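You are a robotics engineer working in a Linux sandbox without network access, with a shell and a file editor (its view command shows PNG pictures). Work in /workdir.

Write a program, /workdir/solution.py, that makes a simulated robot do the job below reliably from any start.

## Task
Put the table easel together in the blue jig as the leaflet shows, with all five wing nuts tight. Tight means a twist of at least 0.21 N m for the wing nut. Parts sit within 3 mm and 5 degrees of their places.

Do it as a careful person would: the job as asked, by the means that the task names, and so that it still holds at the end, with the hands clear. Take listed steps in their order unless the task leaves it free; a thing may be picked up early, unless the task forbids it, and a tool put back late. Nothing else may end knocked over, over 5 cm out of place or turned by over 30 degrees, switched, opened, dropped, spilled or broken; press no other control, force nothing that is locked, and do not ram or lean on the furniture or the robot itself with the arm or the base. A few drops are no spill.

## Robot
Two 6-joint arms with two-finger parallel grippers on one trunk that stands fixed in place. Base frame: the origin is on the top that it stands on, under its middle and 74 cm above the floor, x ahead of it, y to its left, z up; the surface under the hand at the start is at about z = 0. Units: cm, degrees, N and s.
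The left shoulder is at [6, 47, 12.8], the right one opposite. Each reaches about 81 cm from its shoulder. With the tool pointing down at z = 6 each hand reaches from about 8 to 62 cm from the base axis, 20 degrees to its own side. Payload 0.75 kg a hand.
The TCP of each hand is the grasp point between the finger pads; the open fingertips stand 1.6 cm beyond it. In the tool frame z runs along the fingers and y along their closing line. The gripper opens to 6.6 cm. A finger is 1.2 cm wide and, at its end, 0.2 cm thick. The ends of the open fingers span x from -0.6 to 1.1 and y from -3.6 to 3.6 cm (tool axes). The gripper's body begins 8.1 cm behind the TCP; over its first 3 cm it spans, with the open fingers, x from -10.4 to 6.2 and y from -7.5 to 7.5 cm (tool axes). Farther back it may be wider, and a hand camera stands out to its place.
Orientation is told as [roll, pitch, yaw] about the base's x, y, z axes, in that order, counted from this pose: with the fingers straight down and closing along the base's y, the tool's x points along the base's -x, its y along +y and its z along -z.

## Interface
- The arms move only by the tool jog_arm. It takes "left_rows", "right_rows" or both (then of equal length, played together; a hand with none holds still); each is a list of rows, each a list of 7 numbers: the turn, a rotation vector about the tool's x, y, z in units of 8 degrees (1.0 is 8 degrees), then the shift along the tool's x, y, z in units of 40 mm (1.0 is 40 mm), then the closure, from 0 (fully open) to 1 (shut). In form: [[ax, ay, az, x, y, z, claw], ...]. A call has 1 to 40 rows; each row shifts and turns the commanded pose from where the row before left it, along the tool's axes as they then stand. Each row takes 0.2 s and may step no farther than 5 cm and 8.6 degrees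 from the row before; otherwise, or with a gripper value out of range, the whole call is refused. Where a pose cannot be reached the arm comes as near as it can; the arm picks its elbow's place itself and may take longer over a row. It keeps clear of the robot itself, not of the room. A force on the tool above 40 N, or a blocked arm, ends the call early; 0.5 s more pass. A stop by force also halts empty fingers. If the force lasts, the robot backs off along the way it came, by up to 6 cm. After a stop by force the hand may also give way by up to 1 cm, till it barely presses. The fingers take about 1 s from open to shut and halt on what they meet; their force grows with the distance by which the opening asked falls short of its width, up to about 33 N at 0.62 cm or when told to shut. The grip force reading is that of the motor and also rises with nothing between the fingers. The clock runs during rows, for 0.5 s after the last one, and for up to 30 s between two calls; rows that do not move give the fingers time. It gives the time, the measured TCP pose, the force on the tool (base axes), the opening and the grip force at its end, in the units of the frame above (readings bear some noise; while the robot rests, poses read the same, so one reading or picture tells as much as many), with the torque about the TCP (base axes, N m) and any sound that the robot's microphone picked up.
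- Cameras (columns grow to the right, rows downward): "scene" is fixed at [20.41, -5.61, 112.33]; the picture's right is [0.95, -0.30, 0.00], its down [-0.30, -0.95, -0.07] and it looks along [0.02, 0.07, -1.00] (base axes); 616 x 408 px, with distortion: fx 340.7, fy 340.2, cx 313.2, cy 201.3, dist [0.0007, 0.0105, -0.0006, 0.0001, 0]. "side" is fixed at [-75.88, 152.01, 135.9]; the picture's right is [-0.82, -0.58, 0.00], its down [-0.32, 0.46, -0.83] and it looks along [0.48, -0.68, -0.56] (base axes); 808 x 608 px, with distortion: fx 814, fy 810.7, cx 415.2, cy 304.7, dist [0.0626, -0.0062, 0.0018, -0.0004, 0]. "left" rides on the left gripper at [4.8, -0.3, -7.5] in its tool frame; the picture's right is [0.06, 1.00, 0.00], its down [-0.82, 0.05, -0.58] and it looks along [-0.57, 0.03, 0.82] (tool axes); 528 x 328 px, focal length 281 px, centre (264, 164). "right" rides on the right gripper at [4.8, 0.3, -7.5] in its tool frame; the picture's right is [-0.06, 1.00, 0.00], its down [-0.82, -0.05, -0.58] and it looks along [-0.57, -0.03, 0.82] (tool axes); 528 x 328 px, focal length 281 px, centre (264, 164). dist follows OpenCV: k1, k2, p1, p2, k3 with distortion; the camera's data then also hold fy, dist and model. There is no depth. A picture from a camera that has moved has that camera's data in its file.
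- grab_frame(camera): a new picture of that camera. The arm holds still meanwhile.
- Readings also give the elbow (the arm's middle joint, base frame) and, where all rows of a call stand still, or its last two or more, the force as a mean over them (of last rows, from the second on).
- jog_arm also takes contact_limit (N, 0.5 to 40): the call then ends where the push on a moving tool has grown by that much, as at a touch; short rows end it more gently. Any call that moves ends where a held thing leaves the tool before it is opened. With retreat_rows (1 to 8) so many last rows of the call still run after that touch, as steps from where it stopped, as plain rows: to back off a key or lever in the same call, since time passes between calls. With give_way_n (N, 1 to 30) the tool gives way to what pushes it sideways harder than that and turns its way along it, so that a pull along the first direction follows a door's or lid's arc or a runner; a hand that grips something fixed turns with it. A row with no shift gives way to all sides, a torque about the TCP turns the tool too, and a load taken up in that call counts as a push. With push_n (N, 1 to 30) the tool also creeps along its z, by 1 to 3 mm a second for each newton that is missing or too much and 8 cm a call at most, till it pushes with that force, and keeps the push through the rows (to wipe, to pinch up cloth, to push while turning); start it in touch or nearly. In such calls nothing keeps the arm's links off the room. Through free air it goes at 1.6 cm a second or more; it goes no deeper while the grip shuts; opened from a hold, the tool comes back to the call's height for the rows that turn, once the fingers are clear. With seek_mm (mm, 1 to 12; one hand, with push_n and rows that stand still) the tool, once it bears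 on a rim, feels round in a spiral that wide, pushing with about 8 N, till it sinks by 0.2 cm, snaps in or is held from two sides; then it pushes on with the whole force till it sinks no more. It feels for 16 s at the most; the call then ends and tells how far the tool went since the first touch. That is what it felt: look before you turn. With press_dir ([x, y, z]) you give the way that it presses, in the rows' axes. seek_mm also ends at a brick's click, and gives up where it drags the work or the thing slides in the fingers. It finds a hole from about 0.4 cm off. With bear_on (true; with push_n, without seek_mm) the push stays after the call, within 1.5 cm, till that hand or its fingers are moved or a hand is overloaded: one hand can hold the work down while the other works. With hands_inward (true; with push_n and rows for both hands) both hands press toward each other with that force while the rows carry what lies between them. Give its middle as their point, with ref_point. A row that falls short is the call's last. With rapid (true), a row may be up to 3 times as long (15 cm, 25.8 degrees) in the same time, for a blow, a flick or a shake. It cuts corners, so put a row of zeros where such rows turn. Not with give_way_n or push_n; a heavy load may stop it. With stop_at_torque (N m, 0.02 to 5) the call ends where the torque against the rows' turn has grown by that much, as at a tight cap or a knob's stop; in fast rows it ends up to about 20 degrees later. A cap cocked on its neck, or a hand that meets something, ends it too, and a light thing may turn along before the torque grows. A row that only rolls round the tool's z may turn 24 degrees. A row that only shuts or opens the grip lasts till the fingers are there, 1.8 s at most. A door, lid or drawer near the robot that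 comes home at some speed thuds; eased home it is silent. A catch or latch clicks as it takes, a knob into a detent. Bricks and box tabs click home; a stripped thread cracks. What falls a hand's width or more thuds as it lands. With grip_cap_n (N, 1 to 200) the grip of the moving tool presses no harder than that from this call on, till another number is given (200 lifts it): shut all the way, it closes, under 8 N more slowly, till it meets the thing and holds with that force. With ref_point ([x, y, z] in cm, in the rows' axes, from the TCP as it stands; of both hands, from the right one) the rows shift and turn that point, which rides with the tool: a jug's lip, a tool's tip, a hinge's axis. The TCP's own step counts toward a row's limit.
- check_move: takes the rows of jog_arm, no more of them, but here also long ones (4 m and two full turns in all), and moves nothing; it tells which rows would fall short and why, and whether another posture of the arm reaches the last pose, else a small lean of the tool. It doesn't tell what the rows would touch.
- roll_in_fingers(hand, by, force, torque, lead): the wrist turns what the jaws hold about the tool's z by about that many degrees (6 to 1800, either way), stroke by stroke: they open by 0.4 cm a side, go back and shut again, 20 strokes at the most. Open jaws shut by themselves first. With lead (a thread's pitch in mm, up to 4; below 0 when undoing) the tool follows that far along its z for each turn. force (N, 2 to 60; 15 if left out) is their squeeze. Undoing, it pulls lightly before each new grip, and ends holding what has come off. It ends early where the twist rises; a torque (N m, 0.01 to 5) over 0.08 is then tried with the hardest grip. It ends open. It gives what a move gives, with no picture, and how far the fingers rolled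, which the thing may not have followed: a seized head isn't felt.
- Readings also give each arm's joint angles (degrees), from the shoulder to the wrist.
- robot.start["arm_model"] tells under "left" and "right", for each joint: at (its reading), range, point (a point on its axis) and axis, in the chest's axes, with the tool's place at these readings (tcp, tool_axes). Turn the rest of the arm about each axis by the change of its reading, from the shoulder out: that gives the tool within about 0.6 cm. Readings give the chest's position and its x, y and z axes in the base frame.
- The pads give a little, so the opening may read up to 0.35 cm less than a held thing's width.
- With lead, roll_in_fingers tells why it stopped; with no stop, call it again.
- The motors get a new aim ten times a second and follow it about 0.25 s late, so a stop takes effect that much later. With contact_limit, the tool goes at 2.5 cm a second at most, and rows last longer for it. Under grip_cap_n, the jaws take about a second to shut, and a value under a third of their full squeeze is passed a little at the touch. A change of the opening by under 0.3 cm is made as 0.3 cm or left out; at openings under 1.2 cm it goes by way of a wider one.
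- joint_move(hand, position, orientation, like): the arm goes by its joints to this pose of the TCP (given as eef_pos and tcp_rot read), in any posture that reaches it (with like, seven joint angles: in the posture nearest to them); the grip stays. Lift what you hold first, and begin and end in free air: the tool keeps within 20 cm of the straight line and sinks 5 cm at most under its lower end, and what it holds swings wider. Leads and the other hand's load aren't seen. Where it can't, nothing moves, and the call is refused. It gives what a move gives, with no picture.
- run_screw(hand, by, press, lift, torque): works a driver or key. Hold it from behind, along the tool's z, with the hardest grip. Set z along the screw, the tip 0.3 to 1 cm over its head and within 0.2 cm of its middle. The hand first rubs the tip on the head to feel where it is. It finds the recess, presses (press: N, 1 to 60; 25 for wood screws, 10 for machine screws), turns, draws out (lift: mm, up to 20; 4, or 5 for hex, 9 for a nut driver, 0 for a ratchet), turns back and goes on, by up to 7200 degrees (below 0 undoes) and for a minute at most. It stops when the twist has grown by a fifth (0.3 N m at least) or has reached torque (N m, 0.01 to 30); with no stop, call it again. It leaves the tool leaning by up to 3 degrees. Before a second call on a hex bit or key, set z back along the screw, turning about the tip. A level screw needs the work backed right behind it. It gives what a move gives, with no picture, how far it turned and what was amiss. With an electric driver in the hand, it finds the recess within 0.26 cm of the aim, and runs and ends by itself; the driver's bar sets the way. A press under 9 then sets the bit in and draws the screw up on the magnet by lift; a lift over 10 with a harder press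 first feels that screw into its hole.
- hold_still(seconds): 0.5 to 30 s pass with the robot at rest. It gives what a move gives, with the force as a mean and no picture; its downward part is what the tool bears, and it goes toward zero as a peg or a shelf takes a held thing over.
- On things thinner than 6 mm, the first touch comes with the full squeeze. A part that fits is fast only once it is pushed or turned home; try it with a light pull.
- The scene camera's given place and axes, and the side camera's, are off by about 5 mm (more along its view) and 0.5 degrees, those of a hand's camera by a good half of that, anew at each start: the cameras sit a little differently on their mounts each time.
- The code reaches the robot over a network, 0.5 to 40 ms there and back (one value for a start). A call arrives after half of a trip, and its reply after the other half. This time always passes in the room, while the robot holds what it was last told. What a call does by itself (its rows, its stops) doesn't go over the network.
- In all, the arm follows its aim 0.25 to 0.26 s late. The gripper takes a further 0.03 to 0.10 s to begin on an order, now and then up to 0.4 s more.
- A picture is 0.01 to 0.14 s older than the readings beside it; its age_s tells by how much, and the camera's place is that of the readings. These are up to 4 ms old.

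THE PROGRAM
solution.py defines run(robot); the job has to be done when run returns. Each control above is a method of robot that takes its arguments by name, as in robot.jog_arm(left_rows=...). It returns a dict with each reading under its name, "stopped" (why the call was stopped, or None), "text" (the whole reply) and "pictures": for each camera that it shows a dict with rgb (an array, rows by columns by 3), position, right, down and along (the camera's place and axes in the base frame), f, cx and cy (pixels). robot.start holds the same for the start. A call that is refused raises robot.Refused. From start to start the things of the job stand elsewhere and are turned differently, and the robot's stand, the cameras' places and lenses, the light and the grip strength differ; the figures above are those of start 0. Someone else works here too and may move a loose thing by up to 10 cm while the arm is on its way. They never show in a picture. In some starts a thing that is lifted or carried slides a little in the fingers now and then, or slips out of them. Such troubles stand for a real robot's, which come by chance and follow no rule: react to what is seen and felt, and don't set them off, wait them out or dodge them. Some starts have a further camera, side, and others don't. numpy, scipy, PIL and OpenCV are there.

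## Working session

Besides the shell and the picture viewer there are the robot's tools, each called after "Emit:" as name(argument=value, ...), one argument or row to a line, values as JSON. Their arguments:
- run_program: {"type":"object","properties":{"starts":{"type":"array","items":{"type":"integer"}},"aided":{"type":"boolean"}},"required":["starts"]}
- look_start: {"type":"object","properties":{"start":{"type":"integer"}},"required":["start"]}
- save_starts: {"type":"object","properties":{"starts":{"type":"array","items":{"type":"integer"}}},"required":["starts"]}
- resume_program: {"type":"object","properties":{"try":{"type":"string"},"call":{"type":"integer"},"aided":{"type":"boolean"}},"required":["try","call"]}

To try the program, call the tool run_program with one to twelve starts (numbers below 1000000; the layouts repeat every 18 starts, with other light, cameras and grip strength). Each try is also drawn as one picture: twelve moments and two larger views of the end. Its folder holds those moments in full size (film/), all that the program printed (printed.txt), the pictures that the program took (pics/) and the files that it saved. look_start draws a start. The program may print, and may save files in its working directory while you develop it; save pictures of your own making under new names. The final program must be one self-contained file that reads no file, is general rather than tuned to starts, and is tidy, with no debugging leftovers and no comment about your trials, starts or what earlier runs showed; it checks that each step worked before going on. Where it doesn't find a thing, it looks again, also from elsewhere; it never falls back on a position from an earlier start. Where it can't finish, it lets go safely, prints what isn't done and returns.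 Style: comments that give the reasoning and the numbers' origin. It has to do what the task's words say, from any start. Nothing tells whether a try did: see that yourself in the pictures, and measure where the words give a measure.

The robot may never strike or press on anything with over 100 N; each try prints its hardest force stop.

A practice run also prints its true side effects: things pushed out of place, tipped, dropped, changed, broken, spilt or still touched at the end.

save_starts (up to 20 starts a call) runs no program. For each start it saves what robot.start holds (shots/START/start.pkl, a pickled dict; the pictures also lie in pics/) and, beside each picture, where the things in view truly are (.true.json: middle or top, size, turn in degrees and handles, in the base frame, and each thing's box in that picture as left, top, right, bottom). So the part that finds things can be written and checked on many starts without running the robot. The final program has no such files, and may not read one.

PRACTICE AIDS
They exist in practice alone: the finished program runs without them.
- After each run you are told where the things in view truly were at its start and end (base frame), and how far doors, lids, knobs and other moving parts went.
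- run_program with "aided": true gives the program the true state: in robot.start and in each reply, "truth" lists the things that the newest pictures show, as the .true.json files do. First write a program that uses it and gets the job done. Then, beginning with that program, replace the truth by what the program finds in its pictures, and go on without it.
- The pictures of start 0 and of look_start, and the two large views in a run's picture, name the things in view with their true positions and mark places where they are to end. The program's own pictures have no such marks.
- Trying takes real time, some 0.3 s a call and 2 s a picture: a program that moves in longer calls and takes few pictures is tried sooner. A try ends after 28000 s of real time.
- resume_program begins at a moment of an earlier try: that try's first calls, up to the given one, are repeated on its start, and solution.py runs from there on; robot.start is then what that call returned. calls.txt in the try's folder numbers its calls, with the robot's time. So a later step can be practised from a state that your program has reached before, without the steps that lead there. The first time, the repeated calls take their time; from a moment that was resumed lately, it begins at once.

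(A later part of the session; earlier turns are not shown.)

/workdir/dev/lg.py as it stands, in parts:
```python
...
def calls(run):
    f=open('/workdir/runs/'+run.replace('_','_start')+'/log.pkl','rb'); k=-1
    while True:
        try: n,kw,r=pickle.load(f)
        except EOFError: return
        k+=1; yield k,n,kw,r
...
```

```bash
cd /workdir; cat src/20_shapes.py; cat dev/d.py dev/e7.py dev/lg2.py
```

```text
# ------------------------------------------------------------------ shapes
# Every thing is a set of convex solids, each of one material. Sizes were
# measured by fitting these models to hand-camera pictures from many sides.

TABLE, WOOD, BLUE, GREY, BLACK, BRASS, STEEL, HOLE = range(8)
COLOURS = [(105, 115, 92), (205, 160, 105), (75, 100, 130), (95, 85, 85),
           (40, 38, 38), (150, 105, 30), (140, 140, 140), (45, 30, 20)]


class Solid:
    """A convex solid: its faces as planes, and points along its edges.

    An edge point is a row of place, tangent, the two faces' normals, and a
    flag for the shallow edges of round things, which show only in outline."""

    def __init__(self, corners, material, step=0.35, shallow=25):
        corners = np.array(corners, float)
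        hull = ConvexHull(corners)
        self.material = material
        self.corners = corners[hull.vertices]
        self.middle = self.corners.mean(0)
        self.radius = norm(self.corners - self.middle).max()
        self.planes = hull.equations[np.unique(np.round(hull.equations, 4) + 0.0, axis=0, return_index=True)[1]]
        edges = []
        for face, (ends, neighbours) in enumerate(zip(hull.simplices, hull.neighbors)):
            for k, other in enumerate(neighbours):
                n1, n2 = hull.equations[face, :3], hull.equations[other, :3]
                if other > face and n1 @ n2 < 0.9999:
                    a, b = corners[ends[k - 1]], corners[ends[k - 2]]
                    n = max(1, round(norm(b - a) / step))
                    edges += [[*(a + (b - a) * (i + 0.5) / n), *unit(b - a), *n1, *n2, n1 @ n2 > np.cos(shallow * DEG)]
                              for i in range(n)]
        self.edges = np.array(edges, float)

    def depth_along(self, eye, rays):
        """Where each ray from the eye enters the solid; infinite for those that miss."""
        slope = rays @ self.planes[:, :3].T
        t = -(self.planes[:, :3] @ eye + self.planes[:, 3]) / np.where(slope == 0, 1e-9, slope)
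        enter, leave = np.where(slope < 0, t, 0).max(1), np.where(slope >= 0, t, np.inf).min(1)
        return np.where(leave - enter > 0.03, enter, np.inf)

    def distance(self, points):
        """How far outside the solid the points lie (a little short of it off edges); negative inside."""
        return (points @ self.planes[:, :3].T + self.planes[:, 3]).max(-1)


class Shape:
    """Solids, and round holes given as (x, z of the mouth, radius, +1 or -1 as it faces up or down)."""

    def __init__(self, solids, holes=()):
        self.solids = solids
        a = np.arange(12) * 30 * DEG
        c, s, o = np.cos(a), np.sin(a), np.zeros(12)
        rims = [np.stack([x + r * c, r * s, z + o, -s, c, o, o, o, up + o, o, o, up + o, o], 1)
                for x, z, r, up in holes]
        self.edges = np.vstack([solid.edges for solid in solids] + rims)
        self.owner = np.concatenate([np.full(len(solid.edges), k) for k, solid in enumerate(solids)]
                                    + [np.full(12, -1)] * len(rims))
        self.material = np.array([solid.material for solid in solids] + [HOLE])[self.owner]
        self.corners = np.vstack([solid.corners for solid in solids])
        self.middle = (self.corners.min(0) + self.corners.max(0)) / 2
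        self.radius = norm(self.corners - self.middle).max()


def box(xs, ys, zs):
    return [(x, y, z) for x in xs for y in ys for z in zs]


def disc(x, z, r, n=16):
    return [(x + r * np.cos(a), r * np.sin(a), z) for a in np.arange(n) * 2 * np.pi / n]


def peg(x, foot, length, r, material=STEEL):
    top = foot + length
    return Solid(disc(x, foot, r) + disc(x, top - 0.1, r) + disc(x, top, r - 0.1), material)


def bar(half_length, half_width, height, bevel=0.2):
    """A rail's wood, with its rounded long edges."""
    xs = -half_length, half_length
    return Solid(box(xs, (-half_width, half_width), (bevel, height - bevel))
                 + box(xs, (bevel - half_width, half_width - bevel), (0, height)), WOOD, shallow=50)


def through(x, thickness, r):
    return [(x, thickness, r, 1), (x, 0, r, -1)]


# The jig's x runs from the ledge's seat to the head rail's; the origin is
# under the middle of its plate.
PLATE, RISER = 1.6, 3.8              # heights of the two seats
LEDGE_X, HEAD_X = -9.0, 9.0
LEDGE_HEIGHT, RAIL_HEIGHT = 3.4, 1.2
LEDGE_STUD, HEAD_STUD = 9.2, 6.0     # the outer studs' distance from the middle
STUD, LONG_STUD, DOWEL = 1.9, 2.5, 1.0
SLAT, LEAF = 1.1, 0.3                # thickness of legs and mast, and of the prop's brass leaf
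BOARD, STAND = 1.1, (9, -6, 1.9)      # the boards' thickness; the top of the washer's stand on the rail board
OPEN = 6.6


def jig_shape():
    def guide(xs, ys, z):
        xs, ys = sorted(xs), sorted(ys)
        return Solid(box(xs, ys, (z, z + 0.7))
                     + box((xs[0] + 0.2, xs[1] - 0.2), (ys[0] + 0.2, ys[1] - 0.2), (z + 0.9,)), WOOD)

    solids = [Solid(box((-15, 15), (-13.5, 13.5), (0.15, PLATE)), BLUE, 0.6),
              Solid(box((HEAD_X - 2.4, HEAD_X + 2.4), (-9.5, 9.5), (PLATE, RISER)), WOOD)]
    for x, z, half_width, half_length in ((HEAD_X, RISER, 1.14, 8.1), (LEDGE_X, PLATE, 1.04, 11.08)):
        for s in (1, -1):
            cheek = s * (half_length - 3.55), s * (half_length - 0.55)
            solids += [guide((x + t * half_width, x + t * (half_width + 1.12)), cheek, z) for t in (1, -1)]
            solids.append(guide((x - 1.2, x + 1.2), (s * half_length, s * (half_length + 1.12)), z))
    return Shape(solids)


NUT_BODY, WING_TIP = 0.68, (1.6, 1.22)      # the body's height and radius; a wing's outermost point
WASHER, WASHER_RADIUS = 0.3, 0.9


def nut_shape():
    wing = [(0.43, 0.79), (0.72, 0.15), (1.45, 0.7), WING_TIP, (1.48, 1.75), (0.93, 1.76)]
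    solids = [Solid(disc(0, 0, NUT_BODY, 20) + disc(0, NUT_BODY, NUT_BODY, 20), BRASS, 0.2)]
    solids += [Solid([(s * x, y, z) for x, z in wing for y in (-0.12, 0.12)], BRASS, 0.2) for s in (1, -1)]
    return Shape(solids, through(0, NUT_BODY, 0.23))


# One finger in the tool frame, its y counted from the pad: a tapering blade and a round knuckle.
TIP, TIP_X = 1.67, 0.33              # a fingertip's edge lies this far along the tool's z; its middle, along x
FINGERTIP = box((TIP_X - 0.48, TIP_X + 0.48), (0.01, 0.25), (TIP,))
MID_BLADE = box((-1.95, 1.79), (0.51, 2.44), (-3.27,))
BLADE = FINGERTIP + box((2.04,), (0.6, 3.0), (-4.5,)) + box((-2.95, 1.0), (0.78, 3.6), (-6,))
KNUCKLE = [(x, y, z) for y in (0.65, 2.6) for x, z in
           ((1.9, -3.9), (2.4, -4.3), (2.6, -4.8), (2.6, -5.4), (2.3, -5.8), (1.5, -6.6), (1.0, -4.3), (0, -7))]


def lower_blade():
    """Points all over the lowest 5 cm of a finger, for checking what it would touch."""
    tip, root = np.array(FINGERTIP), np.array(MID_BLADE)
    rings = np.concatenate([tip + share * (root - tip) for share in (0, 0.1, 0.2, 0.35, 0.5, 0.75, 1)])
    rings = rings.reshape(-1, 2, 2, 3)
    return np.vstack([rings[:, 0] + share * (rings[:, 1] - rings[:, 0]) for share in np.linspace(0, 1, 5)]).reshape(-1, 3)


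LOWER_BLADE = lower_blade()


def both_fingers(points, opening):
    points = np.array(points) + Y * opening / 2
    return np.vstack([points, points * (1, -1, 1)])


def finger_shape(opening):
    return Shape([Solid(corners, BLACK, 5) for piece in (BLADE, KNUCKLE) for corners in np.split(both_fingers(piece, opening), 2)])


def blade_outline():
    """The straight part of the open fingers' outline, which shows where the camera sits on the hand."""
    solids = [Solid(corners, BLACK, 0.15) for corners in np.split(both_fingers(FINGERTIP + MID_BLADE, OPEN), 2)]
    for solid in solids:
        solid.edges = solid.edges[solid.edges[:, 2] > -2.2]
        solid.edges[:, 12] = 1
    return Shape(solids)


# Rails run along their own x, studs up. Slats have their origin under the
# hole that goes on the head rail, and reach along -x to the ledge.
LEG_HOLE, MAST_HOLE = -18.28, -18.0
SHAPES = {
    "jig": jig_shape(),
    "head rail": Shape([bar(8, 1.1, RAIL_HEIGHT), peg(0, RAIL_HEIGHT, LONG_STUD, 0.25)]
                       + [peg(x, RAIL_HEIGHT, STUD, 0.25) for x in (-HEAD_STUD, HEAD_STUD)]),
    "ledge": Shape([bar(11, 1, LEDGE_HEIGHT), peg(0, LEDGE_HEIGHT, DOWEL, 0.28, WOOD)]
                   + [peg(x, LEDGE_HEIGHT, STUD, 0.25) for x in (-LEDGE_STUD, LEDGE_STUD)]),
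    "leg": Shape([Solid(box((-22.92, 2.2), (-1, 1), (0, SLAT)), WOOD), Solid(box((-23.88, -22.92), (-1, 1), (0, SLAT)), BLACK)],
                 through(0, SLAT, 0.31) + through(LEG_HOLE, SLAT, 0.31)),
    "mast": Shape([Solid(box((-19.3, 5.3), (-1.1, 1.1), (0, SLAT)), WOOD),
                   Solid(box((5.3, 5.9), (-1.1, 1.1), (0, SLAT)) + box((6.9,), (-0.12, 0.12), (0.2, 1)), BRASS)],
                  through(0, SLAT, 0.31) + through(MAST_HOLE, SLAT, 0.31)),
    "prop": Shape([Solid(box((-22.2, -3.2), (-0.9, 0.9), (0, 0.9)), WOOD),
                   Solid(box((-23.15, -22.2), (-0.9, 0.9), (0, 0.9)), BLACK),
                   Solid(box((-3.1, 1), (-1, 1), (0, LEAF)), BRASS)], through(0, LEAF, 0.31)),
    "washer": Shape([Solid(disc(0, 0, WASHER_RADIUS, 24) + disc(0, WASHER, WASHER_RADIUS, 24), STEEL, 0.2)],
                    through(0, WASHER, 0.3)),
    "nut": nut_shape(),
    "lump": Shape([Solid(disc(0, 0, 1.5) + disc(0, 1.6, 1.5), BRASS)]),      # what may be a nut, seen from afar
    "rail board": Shape([Solid(box((-14, 14), (-11.5, 11.5), (0, BOARD)), GREY, 0.6)]
                        + [Solid(box((7.5, 10.5), (y - 0.15, y + 0.15), (BOARD, STAND[2])), WOOD) for y in (-6.45, -5.55)]),
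    "leg board": Shape([Solid(box((-15.5, 15.5), (-11.5, 11.5), (0, BOARD)), GREY, 0.6)]),
}


class Thing:
    def __init__(self, kind, T, shape=None):
        self.kind, self.T, self.shape = kind, T, shape or SHAPES[kind]

    @property
    def middle(self):
        return app(self.T, self.shape.middle)

    @property
    def corners(self):
        return app(self.T, self.shape.corners)

    def distance(self, points):
        own = app(inv(self.T), points)
        return np.min([solid.distance(own) for solid in self.shape.solids], 0)


class Relief:
    """The height of whatever lies on each spot of the table."""
    LOW, CELL, CELLS = np.array([-15, -75]), 0.2, np.array([500, 750])

    def __init__(self, things):
        self.maps = {0: np.zeros(self.CELLS, np.float32)}
        solids = [app(thing.T, solid.corners) for thing in things for solid in thing.shape.solids]
        for corners in sorted(solids, key=lambda corners: corners[:, 2].max()):
            cells = (corners[:, :2] - self.LOW)[:, ::-1] / self.CELL * 8
            cv2.fillConvexPoly(self.maps[0], cv2.convexHull(cells.astype(np.int32)), corners[:, 2].max(), shift=3)

    def under(self, points, reach=0):
        """The greatest height within reach of each point; with a negative reach, the least."""
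        if reach not in self.maps:
            around = cv2.getStructuringElement(cv2.MORPH_ELLIPSE, (2 * round(abs(reach) / self.CELL) + 1,) * 2)
            self.maps[reach] = (cv2.dilate if reach > 0 else cv2.erode)(self.maps[0], around)
        cells = np.clip(np.round((points[..., :2] - self.LOW) / self.CELL), 0, self.CELLS - 1).astype(int)
        return self.maps[reach][cells[..., 0], cells[..., 1]]

    def headroom(self, points, reach=0):
        """How far the points could sink before one of them touches."""
        return (points[..., 2] - self.under(points, reach)).min(-1)
import os,time,traceback
np.set_printoptions(precision=2,suppress=True,linewidth=220)
_notes=open('notes.txt','w'); _B=[None]; _n=[0]
NAME={'picture ledge':'ledge','head rail':'head rail','easel leg':'leg','easel mast':'mast','hinged prop':'prop','thick washer':'washer','wing nut':'nut','rail board':'rail board','leg board':'leg board','easel jig':'jig'}
def _fmt(k,v):
    if isinstance(v,np.ndarray) and v.shape==(6,): v=np.r_[v[:3],v[3:]/DEG]
    if isinstance(v,np.ndarray): return k+'='+','.join(f'{x:.2f}' for x in v.ravel())
    return f'{k}={v:.2f}' if isinstance(v,float) else f'{k}={v}'
def dump(view,part=None):
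    _n[0]+=1; W=_B[0].world(part)+([part] if part else [])
    pickle.dump((cv2.imencode('.png',view.rgb)[1],view.opening,view.T,view.tool,view.f,view.centre,[(t.kind,t.T,t is part) for t in W],view.cast),open(f'v{_n[0]:03d}.pkl','wb')); return f'#{_n[0]}'
def note(what,part=None,view=None,fit=None,**kw):
    s=f'[{Logged.calls}|{Logged.clock:.0f}s] {what} '+(part.kind+' ' if part else '')
    if fit is not None: s+=f'{fit.score:.2f}/{fit.count} '
    if view is not None: s+=dump(view,part)+' '
    _notes.write(s+' '.join(_fmt(k,v) for k,v in kw.items())+'\n'); _notes.flush()
def true_things(truth,jigT):
    j=[t for t in truth if t['name']=='easel jig'][0]; C=jigT@inv(level(*j['centre'][:2],0,(j['yaw']+90)*DEG)); out=[]
    for t in truth:
        k=NAME.get(t['name'])
        if not k or k=='jig': continue
        yaw=(t['yaw']+(0 if k in('ledge','head rail','nut','washer') else 90))*DEG; R=turn(Z*yaw)
        if k=='nut' or t['tilt']>60: R=R@turn(X*t['tilt']*DEG)
        m=SHAPES[k].middle.copy()
        if k=='prop': m=np.array([-1.02,0,.4])
        if k=='rail board': m[2]=.95
        out.append(Thing(k,C@pose(np.array(t['centre'])-R@m,R)))
    return out
def layout_truth(n):
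    import json,glob
    T={}
    for f in glob.glob(f'/workdir/shots/{n}/pics/000_*.true.json'):
        for t in json.load(open(f))['things']: T[t['name'],tuple(t['centre'])]=t
    if n==7:
        for t in pickle.load(open('/workdir/dev/truth7.pkl','rb')): T[t['name'],tuple(t['centre'])]=t
    if not any(k[0]=='easel jig' for k in T): T[0]=dict(name='easel jig',yaw=-90,tilt=0,centre=(35.5,-6.6,2) if n in(2,3,7,16) else (35.5,-1.6,2) if n in(4,13,15,17) else (25.5,-6.6,2) if n in(9,10,14) else (30.5,-1.6,2))
    return list(T.values())
def seed(b,robot):
    th=true_things(layout_truth(int(os.getcwd().split('start')[-1].split('_')[0])%18),b.jig.T)
    b.boards=[t for t in th if 'board' in t.kind]; b.loose=[t for t in th if 'board' not in t.kind]
def checkpoint(b,name):
    st={k:v for k,v in b.__dict__.items() if k not in('arms','left','right','busy','room','part','hold')}
    st['_arms']={a.side:{k:v for k,v in a.__dict__.items() if k not in('robot','room')} for a in b.arms}; st['_busy']=[a.side for a in b.busy]; st['_room']=b.room.jig
    def enc(v):
        if isinstance(v,Thing): return ('Thing',id(v),v.kind,v.T)
        if isinstance(v,list): return [enc(x) for x in v]
        if isinstance(v,dict): return {k:enc(x) for k,x in v.items()}
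        return v
    st['_n']=_n[0]
    pickle.dump(enc(st),open(f'ck_{name}.pkl','wb')); note('CHECKPOINT '+name)
def restore(b,path):
    seen={}
    def dec(v):
        if isinstance(v,tuple) and len(v)==4 and isinstance(v[0],str) and v[0]=='Thing': return seen.setdefault(v[1],Thing(v[2],v[3]))
        if isinstance(v,list): return [dec(x) for x in v]
        if isinstance(v,dict): return {k:dec(x) for k,x in v.items()}
        return v
    st=dec(pickle.load(open(path,'rb')))
    for a in b.arms: a.__dict__.update(st['_arms'][a.side])
    b.busy={a for a in b.arms if a.side in st['_busy']}; b.room.jig=st['_room']
    b.__dict__.update({k:v for k,v in st.items() if k[0]!='_'})
def run(robot):
    import traceback
    if not {'left','right'}<=set(robot.start.get('pictures',{})): robot.start['pictures']=pickle.load(open('/workdir/shots/0/start.pkl','rb'))['pictures']
    robot=Logged(robot); b=_B[0]=Job(robot); t0=time.time()
    try: main(b,robot)
    except BaseException: _notes.write(traceback.format_exc(limit=-3))
    note('end',real=time.time()-t0)
def tr(name,near,r=3):
    for t in Logged.last.get('truth') or []:
        if name in(t['name'],NAME.get(t['name'])) and norm(np.array(t['centre'][:2])-near[:2])<r: return f"{t['centre']}y{t['yaw']}t{t['tilt']}".replace(' ','')
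def nominal(b):
    for t in b.built:
        if t.kind in('ledge','head rail'):
            x,z=(LEDGE_X,PLATE) if t.kind=='ledge' else (HEAD_X,RISER); t.T=level(x,0,z,90*DEG)
    J=level(*b.jig.T[:2,3],0,heading(b.jig.T[:3,0])); old=b.jig.T; b.jig.T=J
    for t in b.built:
        if t.kind in('ledge','head rail'): t.T=J@t.T
    for t in b.built:
        if t.kind in('leg','mast','prop'): t.T=b.slat_seat(int(np.sign(round(app(inv(J),t.T[:3,3])[1]/4))),SLAT*(t.kind=='prop'))
def truth_now(b,kind):
    n=int(os.getcwd().split('start')[-1].split('_')[0])%18
    j=[t for t in layout_truth(n) if t['name']=='easel jig']
    return [t for t in true_things(j+[t for t in Logged.last.get('truth') or [] if t['name']!='easel jig'],b.jig.T) if t.kind==kind]
def why_route(a,route,points):
    aims=np.array(a.course(route,3)); q=joints_of(a.side,aims); sw=app(a.as_true(aims),points); o=~a.room.open_at(sw)
    return f"q{np.flatnonzero(((q<LOWEST)|(q>HIGHEST)).any(0))} wall{sw[o][:1].round()} head{a.room.relief.headroom(sw,1).min():.1f}"
CAP=2500
class Enough(BaseException): pass
_play=Arm.play
def _capped(s,*a,**k):
    if Logged.clock>CAP: raise Enough()
    return _play(s,*a,**k)
Arm.play=_capped
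def main(b,robot): rest(b,-4)
def rest(b,first):
    n=int(os.getcwd().split('start')[-1].split('_')[0])
    if n%3==0:
        old=b.stroke; count=[0]
        def stroke(*a,**k):
            count[0]+=1
            if count[0]==(2 if n%2 else 6): raise Trouble('practice: break off')
            return old(*a,**k)
        b.stroke=stroke
    for k,(name,step,*args) in enumerate(b.steps(),-4):
        if k<first: continue
        if not b.attempt(name,step,*args):
            note('GAVE UP',step=name); b.put_back(); b.free_hands()
            if k<7 or b.troubles>MISHAPS: break
        elif k>=-1:
            keep=b.__dict__.pop('stroke',None); checkpoint(b,str(k+1))
            if keep: b.stroke=keep
    b.stand_clear()
"""lg2.py run first last: compact per-call readings with the summed base-frame shift"""
from lg import *
a,b=int(sys.argv[2]),int(sys.argv[3]); p0=None; prev=None
for k,n,kw,r in calls(sys.argv[1]):
    if k>b: break
    if k>=a and n=='jog_arm':
        s='left' if 'left_rows' in kw else 'right'; R=np.array(kw[s+'_rows']); T=read(prev,s); d=np.zeros(3)
        for row in R: d+=T[:3,:3]@row[3:6]*4; T=T@pose(R=turn(row[:3]*8*DEG))
        p=np.array(r[s+'_eef_pos']); p0=p if p0 is None else p0; q=joints_of(s,read(r,s))/DEG
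        print(k,len(R),'%5.2f %5.2f %5.2f'%tuple(p-p0),'| d %5.2f %5.2f %5.2f'%tuple(d),'| F %3.0f %3.0f %3.0f'%tuple(r[s+'_force']),'M %.2f op %.2f'%(r[s+'_ft_torque'][2],r[s+'_opening']),'q',' '.join('%.1f'%x for x in q),(r['stopped'] or '')[:20])
    elif k>=a: print(k,n,[(t['name'][:6],t['centre'],t.get('yaw')) for t in r.get('truth') or [] if t['name']=='easel jig' and t['centre'][2]<5 or t['centre'][2]>6.8 and 'nut' in t['name']])
    if 'left_eef_pos' in r: prev=r
```

```bash
cd /workdir/dev; cat lg.py; cat ../runs/029_start185/notes.txt | sed -n '/CHECKPOINT 7/,$p' | cut -c1-210 | head -70
```

```text
"""lg.py run first last [side]: per-call readings"""
import sys,pickle,numpy as np
from core import *
np.set_printoptions(precision=2,suppress=True,linewidth=220)
def calls(run):
    f=open('/workdir/runs/'+run.replace('_','_start')+'/log.pkl','rb'); k=-1
    while True:
        try: n,kw,r=pickle.load(f)
        except EOFError: return
        k+=1; yield k,n,kw,r
def read(r,s):
    ro,p,y=np.array(r[s+'_tcp_rot'])*DEG; return pose(r[s+'_eef_pos'],turn(Z*y)@turn(Y*p)@turn(X*ro)@DOWN)
if __name__=='__main__':
    a,b=int(sys.argv[2]),int(sys.argv[3]); step=int(sys.argv[4]) if len(sys.argv)>4 else 1
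    for k,n,kw,r in calls(sys.argv[1]):
        if k>b: break
        if k<a or (k-a)%step: continue
        if n!='jog_arm': print(k,n,[(t['name'][:6],t['centre'],t.get('yaw')) for t in r.get('truth') or [] if t['name']=='easel jig' or t['centre'][2]>6.2]); continue
        s='left' if 'left_rows' in kw else 'right'; R=np.array(kw[s+'_rows'])
        print(k,len(R),np.array(r[s+'_eef_pos']),'F',np.array(r[s+'_force']),'M',r[s+'_ft_torque'][2],'op',r[s+'_opening'],'q5 %.0f'%(joints_of(s,read(r,s))[5]/DEG),'d',R[:,3:6].sum(0)*4,(r['stopped'] or '')[:50])
[688|913s] CHECKPOINT 7 
[692|922s] nut? nut #115 rating=2.45 score=0.67 rest=0.12 p=26.10,-38.64,1.56 tilt=115.00 roll=0.00 tr=[25.7,-39.1,1.6]y-174.0t115
[692|922s] shift nut arm=right cost=2.45 at=0.00,1.37,1.47 lean=30.00 then=53.00 rest=32.00 to=32.00,-34.00,2.13 w=3.20 open=5.00
[694|929s] hover nut 0.77/69 #117 area=4.03 moved=-0.03,-0.01,0.00
[714|948s] gripped nut short=0.01 opening=3.10 miss=0.14,-0.03,0.02,0.35,0.02,-0.38 pressed=0.20 F=7.90
[726|966s] laid nut short=0.05 pressed=0.00 opening=3.10 F=7.00
[732|977s] nut? nut #118 rating=2.50 score=0.84 rest=0.04 p=31.51,-33.75,1.91 tilt=0.04 roll=0.03 tr=[31.2,-34.3,2.0]y25.0t0
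[732|977s] plan nut arm=right cost=0.00 at=0.10,0.00,1.67 lean=0.04 then=0.00 rest=0.00 to=21.50,-10.43,7.58 w=1.36 open=3.16
[734|984s] hover nut 0.68/63 #120 area=2.14 moved=0.04,0.02,-0.00
[752|1001s] gripped nut short=-0.04 opening=1.25 miss=0.14,-0.01,0.05,-0.29,0.37,-0.24 pressed=0.20 F=7.50
[755|1006s] held nut 0.58/48 #121 marks=0.58 G=-0.02,0.00,0.00,-0.08,-0.64,0.40
[767|1017s] held nut 0.67/49 #122 marks=0.67 G=0.01,0.01,-0.01,-0.11,-1.09,-0.10
[779|1028s] lowered nut short=-0.05 miss=0.05,-0.06,0.05,0.17,0.37,0.09 force=-2.40,-2.60,9.00 pressed=0.36
[780|1028s] held nut 0.58/48 #123 marks=0.64 G=-0.02,-0.01,-0.01,-0.06,-0.58,-0.42
[780|1028s] aside aside=0.03 tr=[21.5,-10.8,7.6]y-1.0t0
[783|1036s] stroke k=0 off=-0.10,0.08,0.01 F=0.50,1.80,1.60 tr=[21.5,-10.8,7.6]y-98.0t0
[807|1070s] stroke k=3 off=0.03,0.10,-0.17 F=-0.10,-0.40,1.20 tr=[21.5,-10.8,7.5]y112.0t0
[813|1090s] stroke k=6 off=0.01,-0.06,-0.06 F=0.40,-0.60,0.70 tr=[21.6,-10.8,7.4]y-67.0t0
[819|1111s] stroke k=9 off=0.03,0.02,0.05 F=0.50,0.00,0.30 tr=[21.5,-10.8,7.2]y106.0t0
[825|1131s] stroke k=12 off=0.00,0.01,-0.03 F=0.80,0.60,1.60 tr=[21.5,-10.8,7.1]y-76.0t0
[832|1146s] tight k=13 M=0.53 off=-0.04,0.19,0.05 op=1.72
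[839|1158s] measured nut #125 score=0.85 gap=0.00,-0.03,-0.04,-0.19,-0.21,140.67 second=#124 tr=[21.5,-10.8,7.0]y-40.0t0
[839|1158s] CHECKPOINT 8 
[843|1170s] nut? nut #126 rating=2.73 score=0.79 rest=0.07 p=13.78,-35.96,0.53 tilt=115.03 roll=-0.00 tr=[13.4,-36.3,0.5]y-159.0t115
[843|1170s] shift nut arm=right cost=7.46 at=-0.28,1.24,0.86 lean=12.00 then=12.00 rest=115.03 to=26.00,-26.00,1.56 w=2.67 open=4.47
[845|1177s] hover nut 0.80/70 #128 area=4.06 moved=-0.04,0.02,0.00
[869|1200s] gripped nut short=-0.14 opening=1.06 miss=0.13,-0.16,0.15,-0.35,0.05,-0.25 pressed=0.16 F=12.60
[883|1219s] laid nut short=0.04 pressed=0.00 opening=1.03 F=5.10
[889|1231s] nut? nut #129 rating=2.44 score=0.77 rest=0.01 p=27.51,-25.57,1.55 tilt=115.00 roll=0.00 tr=[27.3,-26.0,1.6]y65.0t115
[889|1231s] shift nut arm=right cost=2.32 at=0.00,1.37,1.47 lean=30.00 then=53.00 rest=32.00 to=32.00,-26.00,2.13 w=3.20 open=5.00
[891|1240s] hover nut 0.80/69 #131 area=3.89 moved=0.02,0.07,0.00
[908|1256s] gripped nut short=0.08 opening=3.10 miss=-0.18,-0.04,-0.09,-0.28,-0.16,0.19 pressed=0.29 F=2.60
[923|1275s] laid nut short=0.14 pressed=0.28 opening=3.10 F=10.80
[929|1286s] nut? nut #132 rating=2.43 score=0.81 rest=0.04 p=31.40,-25.70,1.90 tilt=0.04 roll=0.04 tr=[31.2,-26.3,2.0]y58.0t0
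[929|1286s] plan nut arm=right cost=0.00 at=0.10,0.00,1.67 lean=0.04 then=0.00 rest=0.00 to=39.45,-6.96,7.58 w=1.36 open=3.16
[931|1292s] hover nut 0.87/63 #134 area=2.34 moved=0.04,0.00,-0.00
[948|1308s] gripped nut short=0.01 opening=1.25 miss=-0.02,-0.00,-0.00,-0.26,0.07,0.08 pressed=0.24 F=7.60
[951|1314s] held nut 0.57/49 #135 marks=0.57 G=-0.04,0.02,-0.01,-0.12,-0.67,-0.29
[961|1322s] held nut 0.65/49 #136 marks=0.65 G=-0.03,-0.00,-0.03,-0.07,-0.97,-0.06
[975|1335s] lowered nut short=0.03 miss=-0.05,-0.02,-0.03,-0.21,0.52,-0.05 force=4.80,6.10,11.50 pressed=0.34
[976|1335s] held nut 0.76/49 #137 marks=0.75 G=-0.00,-0.02,-0.01,-0.11,0.07,-0.11
[976|1335s] aside aside=0.07 tr=[39.6,-7.5,7.6]y-1.0t1
[979|1343s] stroke k=0 off=-0.00,0.02,0.10 F=-4.40,-3.80,0.00 tr=[39.5,-7.5,7.6]y-116.0t0
[985|1362s] stroke k=3 off=-0.11,-0.02,0.11 F=-0.30,-2.70,-0.70 tr=[39.5,-7.5,7.4]y97.0t0
[991|1382s] stroke k=6 off=-0.00,0.05,0.12 F=-0.90,-1.90,-2.40 tr=[39.5,-7.6,7.3]y-84.0t0
[997|1401s] stroke k=9 off=-0.00,0.02,-0.10 F=-9.70,-11.40,-2.60 tr=[39.5,-7.6,7.1]y99.0t0
[1007|1423s] tight k=11 M=0.54 off=-0.05,0.29,0.14 op=1.76
[1014|1436s] measured nut #139 score=0.77 gap=0.00,0.01,-0.03,-0.27,-0.19,138.14 second=#138 tr=[39.5,-7.6,7.0]y-42.0t0
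[1014|1436s] CHECKPOINT 9 
[1018|1446s] nut? nut #140 rating=2.51 score=0.76 rest=0.00 p=35.89,-42.28,1.55 tilt=115.03 roll=0.00 tr=[35.5,-42.9,1.6]y62.0t115
[1018|1446s] shift nut arm=right cost=2.02 at=0.00,1.34,1.57 lean=35.00 then=55.03 rest=25.00 to=36.00,-32.00,2.11 w=3.20 open=5.00
[1020|1454s] hover nut 0.78/69 #142 area=3.88 moved=0.07,0.03,0.00
[1037|1470s] gripped nut short=0.10 opening=3.08 miss=0.04,0.22,-0.13,-0.36,0.08,0.25 pressed=0.27 F=6.00
[1051|1489s] laid nut short=0.09 pressed=0.09 opening=3.08 F=4.10
[1057|1500s] nut? nut #143 rating=2.46 score=0.86 rest=0.00 p=35.96,-31.76,1.90 tilt=0.00 roll=0.00 tr=[35.7,-32.4,2.0]y-9.0t0
[1057|1500s] plan nut arm=right cost=0.31 at=0.05,0.00,1.72 lean=4.00 then=4.00 rest=0.00 to=39.36,-0.96,8.18 w=1.36 open=3.16
[1059|1508s] hover nut 0.77/62 #145 area=2.24 moved=0.01,-0.03,0.00
[1076|1524s] gripped nut short=0.01 opening=1.25 miss=-0.03,0.09,-0.00,-0.17,0.17,0.45 pressed=0.25 F=8.50
[1079|1530s] held nut 0.70/47 #146 marks=0.71 G=0.06,0.00,0.01,-0.16,-1.11,-0.36
[1091|1540s] held nut 0.65/49 #147 marks=0.66 G=-0.00,-0.01,-0.02,-0.13,-1.15,-0.54
[1100|1549s] lowered nut short=0.06 miss=0.01,-0.04,-0.06,-0.34,0.30,-0.09 force=7.00,9.00,10.90 pressed=0.52
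[1101|1549s] held nut 0.71/48 #148 marks=0.72 G=-0.00,-0.00,-0.00,-0.11,-0.24,0.46
[1101|1549s] aside aside=0.01 tr=[39.5,-1.5,8.2]y-121.0t0
[1104|1556s] stroke k=0 off=-0.04,-0.09,-0.39 F=-4.10,-7.10,0.50 tr=[39.6,-1.4,8.1]y91.0t0
[1112|1574s] TROUBLE step=the middle nut why=the hand has drifted off the nut
[1120|1588s] JIG SLID #149 r=0.71 n=489 by=-0.09,-0.61,0.00,0.00,0.00,-0.26
[1120|1588s] lumps at=24,-6,2 34,-3,2
[1124|1596s] measured nut #151 score=0.77 gap=-0.00,0.02,0.46,0.10,0.23,94.60 second=#150 tr=[39.4,-2.2,8.0]y94.0t0
[1150|1627s] stroke k=0 off=0.20,0.18,-0.02 F=-8.50,-11.60,-4.10 tr=[39.4,-2.2,8.0]y-76.0t0
[1156|1647s] stroke k=3 off=0.04,-0.07,-0.14 F=2.10,2.10,2.00 tr=[39.4,-2.1,7.8]y100.0t0
```

```bash
cd /workdir/dev; python lg2.py 029_185 770 812
```

```text
770 2  0.00  0.00  0.00 | d  0.02  0.01 -0.14 | F  -1   2   5 M 0.01 op 1.25 q 66.7 12.4 10.7 -1.8 68.7 65.1 
771 2 -0.02 -0.03 -0.28 | d  0.01 -0.00 -0.14 | F  -0  -2   3 M 0.07 op 1.25 q 66.8 12.8 10.8 -1.9 68.6 65.1 
772 2 -0.03 -0.04 -0.30 | d  0.02 -0.00 -0.14 | F   0   1   3 M -0.03 op 1.25 q 66.8 12.8 10.8 -1.8 68.6 65.1 
773 2 -0.01 -0.08 -0.46 | d  0.02  0.00 -0.03 | F  -1  -0   3 M -0.01 op 1.25 q 66.7 13.0 10.8 -1.9 68.6 65.1 
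774 2 -0.01 -0.08 -0.47 | d  0.01  0.02 -0.03 | F  -1  -2   3 M -0.05 op 1.25 q 66.7 13.0 10.8 -1.8 68.6 65.0 
775 2 -0.02 -0.04 -0.60 | d  0.01  0.02 -0.03 | F  -1  -3   2 M 0.01 op 1.25 q 66.8 13.2 10.8 -1.9 68.5 65.1 
776 2 -0.03  0.00 -0.71 | d  0.02  0.00 -0.14 | F  -0  -2   3 M 0.00 op 1.25 q 66.8 13.3 10.9 -1.8 68.2 65.1 
777 2 -0.02  0.00 -0.75 | d  0.00 -0.00 -0.14 | F  -2  -3   5 M -0.02 op 1.25 q 66.8 13.4 10.8 -1.9 68.3 65.1 
778 2 -0.02  0.02 -0.75 | d  0.00 -0.00 -0.14 | F  -3  -3   8 M -0.01 op 1.25 q 66.8 13.3 10.9 -1.8 68.2 65.1 
779 2 -0.01  0.03 -0.76 | d  0.00 -0.00 -0.14 | F  -2  -3   9 M -0.01 op 1.25 q 66.8 13.4 10.8 -1.8 68.2 65.1 
780 grab_frame [('wing n', [21.5, -10.8, 7.6], -1.0), ('easel ', [30.5, -1.6, 2.4], -90.0)]
781 9  0.08  0.11 -0.84 | d  0.00  0.00  0.00 | F  -0  -2   7 M 0.01 op 1.25 q 66.5 13.4 11.0 -1.5 67.6 164.8 
782 2  0.12  0.09 -0.93 | d -0.00  0.00  0.15 | F  -0   2   2 M 0.03 op 1.47 q 66.5 13.5 11.1 -1.5 67.5 165.0 
783 11  0.11 -0.05 -1.05 | d  0.00  0.00  0.00 | F   0   2   2 M -0.01 op 4.38 q 66.5 13.6 11.2 -1.6 67.6 -59.1 
784 12  0.08 -0.07 -1.07 | d -0.05  0.04  0.00 | F  -1  -0   1 M -0.01 op 1.47 q 66.5 13.6 11.2 -1.7 67.7 -9.7 stopped in row 5 (ri
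785 2 -0.08 -0.14 -1.04 | d -0.41  0.03  0.31 | F   1   1  -3 M 0.09 op 1.47 q 66.5 13.6 11.2 -1.2 68.1 -9.8 
786 3 -0.14 -0.11 -1.04 | d  0.00  0.00  0.00 | F   3   3  -2 M 0.07 op 1.47 q 66.5 13.6 11.2 -1.0 68.1 -3.9 
787 3 -0.17 -0.10 -1.03 | d  0.00  0.00  0.00 | F   3   4  -0 M 0.07 op 1.47 q 66.5 13.5 11.2 -1.0 68.1 2.1 
788 3 -0.17 -0.10 -1.02 | d  0.00  0.00  0.00 | F   2   5  -2 M 0.06 op 1.47 q 66.5 13.5 11.2 -0.9 68.1 7.9 
789 3 -0.17 -0.10 -1.01 | d  0.00  0.00  0.00 | F   4   5   0 M 0.05 op 1.52 q 66.5 13.5 11.2 -0.9 68.1 13.8 
790 3 -0.17 -0.10 -1.01 | d  0.00  0.00  0.00 | F   2   6   1 M 0.11 op 1.54 q 66.4 13.5 11.2 -0.9 68.2 19.8 
791 3 -0.18 -0.11 -1.01 | d  0.00  0.00  0.00 | F   3   6  -0 M 0.07 op 1.54 q 66.5 13.5 11.2 -0.9 68.2 26.0 
792 3 -0.20 -0.10 -1.02 | d  0.00  0.00  0.00 | F   2   5   0 M 0.04 op 1.54 q 66.5 13.5 11.2 -0.9 68.2 31.8 
793 3 -0.21 -0.10 -1.02 | d  0.00  0.00  0.00 | F   4   4   0 M 0.11 op 1.54 q 66.5 13.5 11.3 -0.9 68.0 37.8 
794 6 -0.29 -0.05 -1.00 | d  0.00  0.00  0.00 | F   3   6  -0 M -0.03 op 4.44 q 66.6 13.4 11.3 -0.8 67.9 -59.7 
795 12 -0.13  0.04 -1.00 | d  0.14  0.03 -0.02 | F   0   2  -2 M -0.03 op 1.54 q 66.5 13.5 11.2 -1.0 67.7 -27.1 stopped in row 4 (ri
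796 2 -0.14 -0.01 -0.99 | d -0.06 -0.05  0.21 | F  -1  -1  -2 M -0.03 op 1.54 q 66.5 13.4 11.2 -1.0 67.8 -26.7 
797 3 -0.13 -0.06 -0.96 | d  0.00  0.00  0.00 | F   2   6   0 M 0.06 op 1.54 q 66.5 13.4 11.2 -1.0 67.9 -21.1 
798 3 -0.13 -0.06 -0.95 | d  0.00  0.00  0.00 | F   1   1  -1 M 0.06 op 1.54 q 66.5 13.4 11.2 -1.0 67.9 -15.5 
799 3 -0.13 -0.08 -0.95 | d  0.00  0.00  0.00 | F   2   5  -1 M 0.10 op 1.54 q 66.4 13.4 11.2 -0.9 68.0 -9.5 
800 3 -0.13 -0.08 -0.94 | d  0.00  0.00  0.00 | F   2   5  -1 M 0.03 op 1.54 q 66.4 13.4 11.2 -0.9 67.9 -3.4 
801 3 -0.13 -0.08 -0.94 | d  0.00  0.00  0.00 | F   3   4   0 M 0.07 op 1.54 q 66.5 13.3 11.3 -1.0 67.9 2.3 
802 3 -0.15 -0.07 -0.93 | d  0.00  0.00  0.00 | F   2   5   0 M 0.04 op 1.54 q 66.5 13.3 11.2 -0.9 68.0 8.6 
803 3 -0.22 -0.10 -0.93 | d  0.00  0.00  0.00 | F   2   4   0 M 0.05 op 1.54 q 66.5 13.3 11.3 -0.8 68.1 14.4 
804 3 -0.11 -0.10 -0.95 | d  0.00  0.00  0.00 | F   4   5   0 M 0.07 op 1.54 q 66.5 13.3 11.3 -1.1 67.9 20.7 
805 5 -0.20 -0.13 -0.92 | d  0.00  0.00  0.00 | F  -0  -0  -2 M 0.02 op 4.44 q 66.5 13.3 11.3 -0.9 68.1 -59.6 
806 12  0.01 -0.09 -0.91 | d  0.10  0.08 -0.06 | F   0  -2  -0 M 0.03 op 1.41 q 66.3 13.3 11.2 -1.0 67.9 164.3 
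807 11 -0.03 -0.08 -0.88 | d  0.00  0.00  0.00 | F  -0  -0   1 M -0.01 op 4.40 q 66.3 13.4 11.1 -1.0 68.1 -59.3 
808 12 -0.02 -0.04 -0.87 | d  0.02  0.05 -0.08 | F  -4  -9  -2 M 0.05 op 1.45 q 66.3 13.4 11.0 -0.9 68.0 164.4 
809 11  0.00  0.04 -0.86 | d  0.00  0.00  0.00 | F   1   2   1 M 0.04 op 4.44 q 66.3 13.4 11.0 -1.0 67.8 -59.5 
810 12  0.03  0.00 -0.88 | d  0.00 -0.01 -0.10 | F   0   0   3 M 0.05 op 1.54 q 66.3 13.4 11.0 -0.9 67.9 164.5 
811 11  0.03  0.05 -0.90 | d  0.00  0.00  0.00 | F  -1  -2   1 M -0.04 op 4.42 q 66.3 13.4 11.0 -0.9 67.7 -59.6 
812 12  0.00  0.04 -0.98 | d -0.01 -0.01 -0.08 | F   1   2   3 M 0.04 op 1.52 q 66.3 13.5 11.0 -0.9 67.8 164.6 
```

```bash
cd /workdir/dev; python lg2.py 029_185 1098 1114; python - <<'E'
from lg import *
for k,n,kw,r in calls('029_185'):
    if k in (784,795,1105): print(k,r['text'][:700],'\n')
    if k>1106: break
E
```

```text
1098 2  0.00  0.00  0.00 | d -0.00 -0.00 -0.14 | F   1   1   5 M 0.03 op 1.25 q 54.2 48.4 -49.6 -2.7 90.9 -6.0 
1099 2  0.00  0.01  0.00 | d -0.00 -0.00 -0.14 | F   2   2   7 M 0.03 op 1.25 q 54.2 48.4 -49.7 -2.7 90.9 -6.0 
1100 2  0.01  0.01 -0.01 | d -0.00 -0.00 -0.14 | F   7   9  11 M 0.03 op 1.25 q 54.2 48.4 -49.7 -2.8 90.9 -6.0 
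1101 grab_frame [('wing n', [39.5, -7.5, 7.0], -42.0), ('wing n', [39.5, -1.5, 8.2], -121.0), ('wing n', [21.5, -10.8, 7.0], -40.0), ('easel ', [30.5, -1.6, 2.4], -90.0)]
1102 15 -0.07 -0.27 -0.31 | d  0.00  0.00  0.00 | F  -4  -6   6 M 0.07 op 1.19 q 54.1 48.0 -48.4 -2.6 90.5 164.5 
1103 2 -0.03 -0.11 -0.02 | d  0.01  0.02  0.51 | F -12 -16  -4 M -0.01 op 1.50 q 54.1 48.2 -49.3 -2.6 90.9 165.2 
1104 11 -0.02 -0.03  0.06 | d  0.00  0.00  0.00 | F  -4  -7   0 M 0.03 op 4.40 q 54.2 48.2 -49.3 -2.6 90.7 -59.5 
1105 12 -0.06 -0.14 -0.27 | d -0.01 -0.03 -0.15 | F -11 -18   1 M 0.00 op 1.54 q 54.1 48.4 -49.1 -2.5 90.8 164.7 
1106 11 -0.04  0.03 -0.23 | d  0.00  0.00  0.00 | F   6   8   4 M -0.01 op 4.44 q 54.2 48.3 -49.0 -2.6 90.3 -59.2 
1107 12 -0.04  0.01 -0.40 | d -0.01 -0.07 -0.05 | F   0  -1  -0 M 0.07 op 1.45 q 54.3 48.5 -49.1 -2.7 90.3 164.6 stopped in row 12 (r
1108 2 -0.03 -0.08 -0.66 | d -0.17 -0.21 -0.33 | F  14  20   6 M 0.01 op 1.39 q 54.1 47.8 -47.3 -2.5 88.9 164.7 
1109 3 -0.04 -0.11 -0.66 | d  0.00  0.00  0.00 | F   6   8   3 M 0.06 op 1.43 q 54.1 47.6 -47.0 -2.4 88.7 170.0 
1110 12 -1.48  0.85 -0.83 | d  0.00  0.00  0.00 | F   4  13   2 M -0.16 op 4.40 q 55.7 47.6 -46.6 -1.9 88.5 -58.9 
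1111 1 -1.48  0.85 -0.83 | d  0.00  0.00  0.00 | F   2  11   1 M -0.15 op 4.40 q 55.7 47.6 -46.6 -1.9 88.5 -59.0 
1112 7 -0.13 -0.29  3.30 | d  0.01 -0.04  4.00 | F -11 -16  -6 M -0.03 op 4.42 q 54.1 48.1 -55.5 -2.6 97.0 -60.3 
1113 1 -0.12 -0.28  3.29 | d  0.00  0.00  0.00 | F   6   9   4 M 0.02 op 5.61 q 54.1 48.0 -55.3 -2.6 96.8 -60.2 
1114 6 -0.95 -1.40  4.26 | d -0.88 -1.21  0.16 | F  -2  -2   2 M 0.00 op 5.61 q 54.1 50.3 -61.4 -2.7 105.4 -60.7 
784 clock: 1037.8
left_eef_pos: [30.76, 35.73, 24.33]
left_tcp_rot: [-1.3, 1.1, -21.7]
left_force: [-0.3, 0.8, 0.1]
left_ft_torque: [0.0, 0.03, 0.02]
left_opening: 6.6
left_grip_force: 0.1
left_joint angles: [23.5, -15.7, 0.0, 103.8, 1.4, 93.0, 1.8]
left_elbow: [3.8, 47.99, 43.31]
right_eef_pos: [22.14, -11.22, 8.03]
right_tcp_rot: [-1.1, 2.7, 76.9]
right_force: [-0.9, -0.1, 0.6]
right_ft_torque: [-0.02, -0.09, -0.01]
right_opening: 1.47
right_grip_force: 0.4
right_joint angles: [66.5, 13.7, 0.0, 101.1, -1.7, 67.7, -9.8]
right_elbow: [11.09, -35.19, 40.5]
right joints allow a turn about the tool's z of: [180.0, -160.0]
chest position: [0.0, -0.01, 12.8]
chest axes: [[1.0, 0.0, 0.0], [0.0, 1.0, 0 

795 clock: 1051.7
left_eef_pos: [30.76, 35.73, 24.33]
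left_tcp_rot: [-1.3, 1.1, -21.7]
left_force: [0.4, -0.5, 0.2]
left_ft_torque: [-0.02, 0.01, -0.05]
left_opening: 6.6
left_grip_force: 0.1
left_joint angles: [23.5, -15.7, 0.0, 103.8, 1.4, 93.0, 1.8]
left_elbow: [3.8, 47.99, 43.31]
right_eef_pos: [21.93, -11.11, 8.1]
right_tcp_rot: [0.3, 2.5, 94.0]
right_force: [0.3, 1.8, -2.5]
right_ft_torque: [0.26, -0.08, -0.03]
right_opening: 1.54
right_grip_force: 0.7
right_joint angles: [66.6, 13.5, 0.0, 101.2, -1.0, 67.7, -27.1]
right_elbow: [11.09, -35.32, 40.6]
right joints allow a turn about the tool's z of: [200.0, -140.0]
chest position: [0.0, -0.01, 12.8]
chest axes: [[1.0, 0.0, 0.0], [0.0, 1.0, 0 

1105 clock: 1559.7
left_eef_pos: [30.77, 35.74, 24.36]
left_tcp_rot: [-1.3, 1.1, -21.7]
left_force: [-1.3, -0.9, -0.6]
left_ft_torque: [0.0, 0.04, 0.02]
left_opening: 6.6
left_grip_force: 0.1
left_joint angles: [23.5, -15.7, 0.0, 103.8, 1.4, 93.0, 1.8]
left_elbow: [3.8, 47.99, 43.31]
right_eef_pos: [39.77, -1.83, 8.67]
right_tcp_rot: [2.4, -0.7, -110.6]
right_force: [-11.4, -17.5, 1.1]
right_ft_torque: [0.24, -0.08, 0.0]
right_opening: 1.54
right_grip_force: 1.2
right_joint angles: [54.1, 48.4, 0.0, 40.8, -2.5, 90.7, 164.6]
right_elbow: [21.51, -25.63, 28.2]
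right joints allow a turn about the tool's z of: [10.0, -340.0]
chest position: [0.0, -0.01, 12.8]
chest axes: [[1.0, 0.0, 0.0], [0.0, 1.0,  
```

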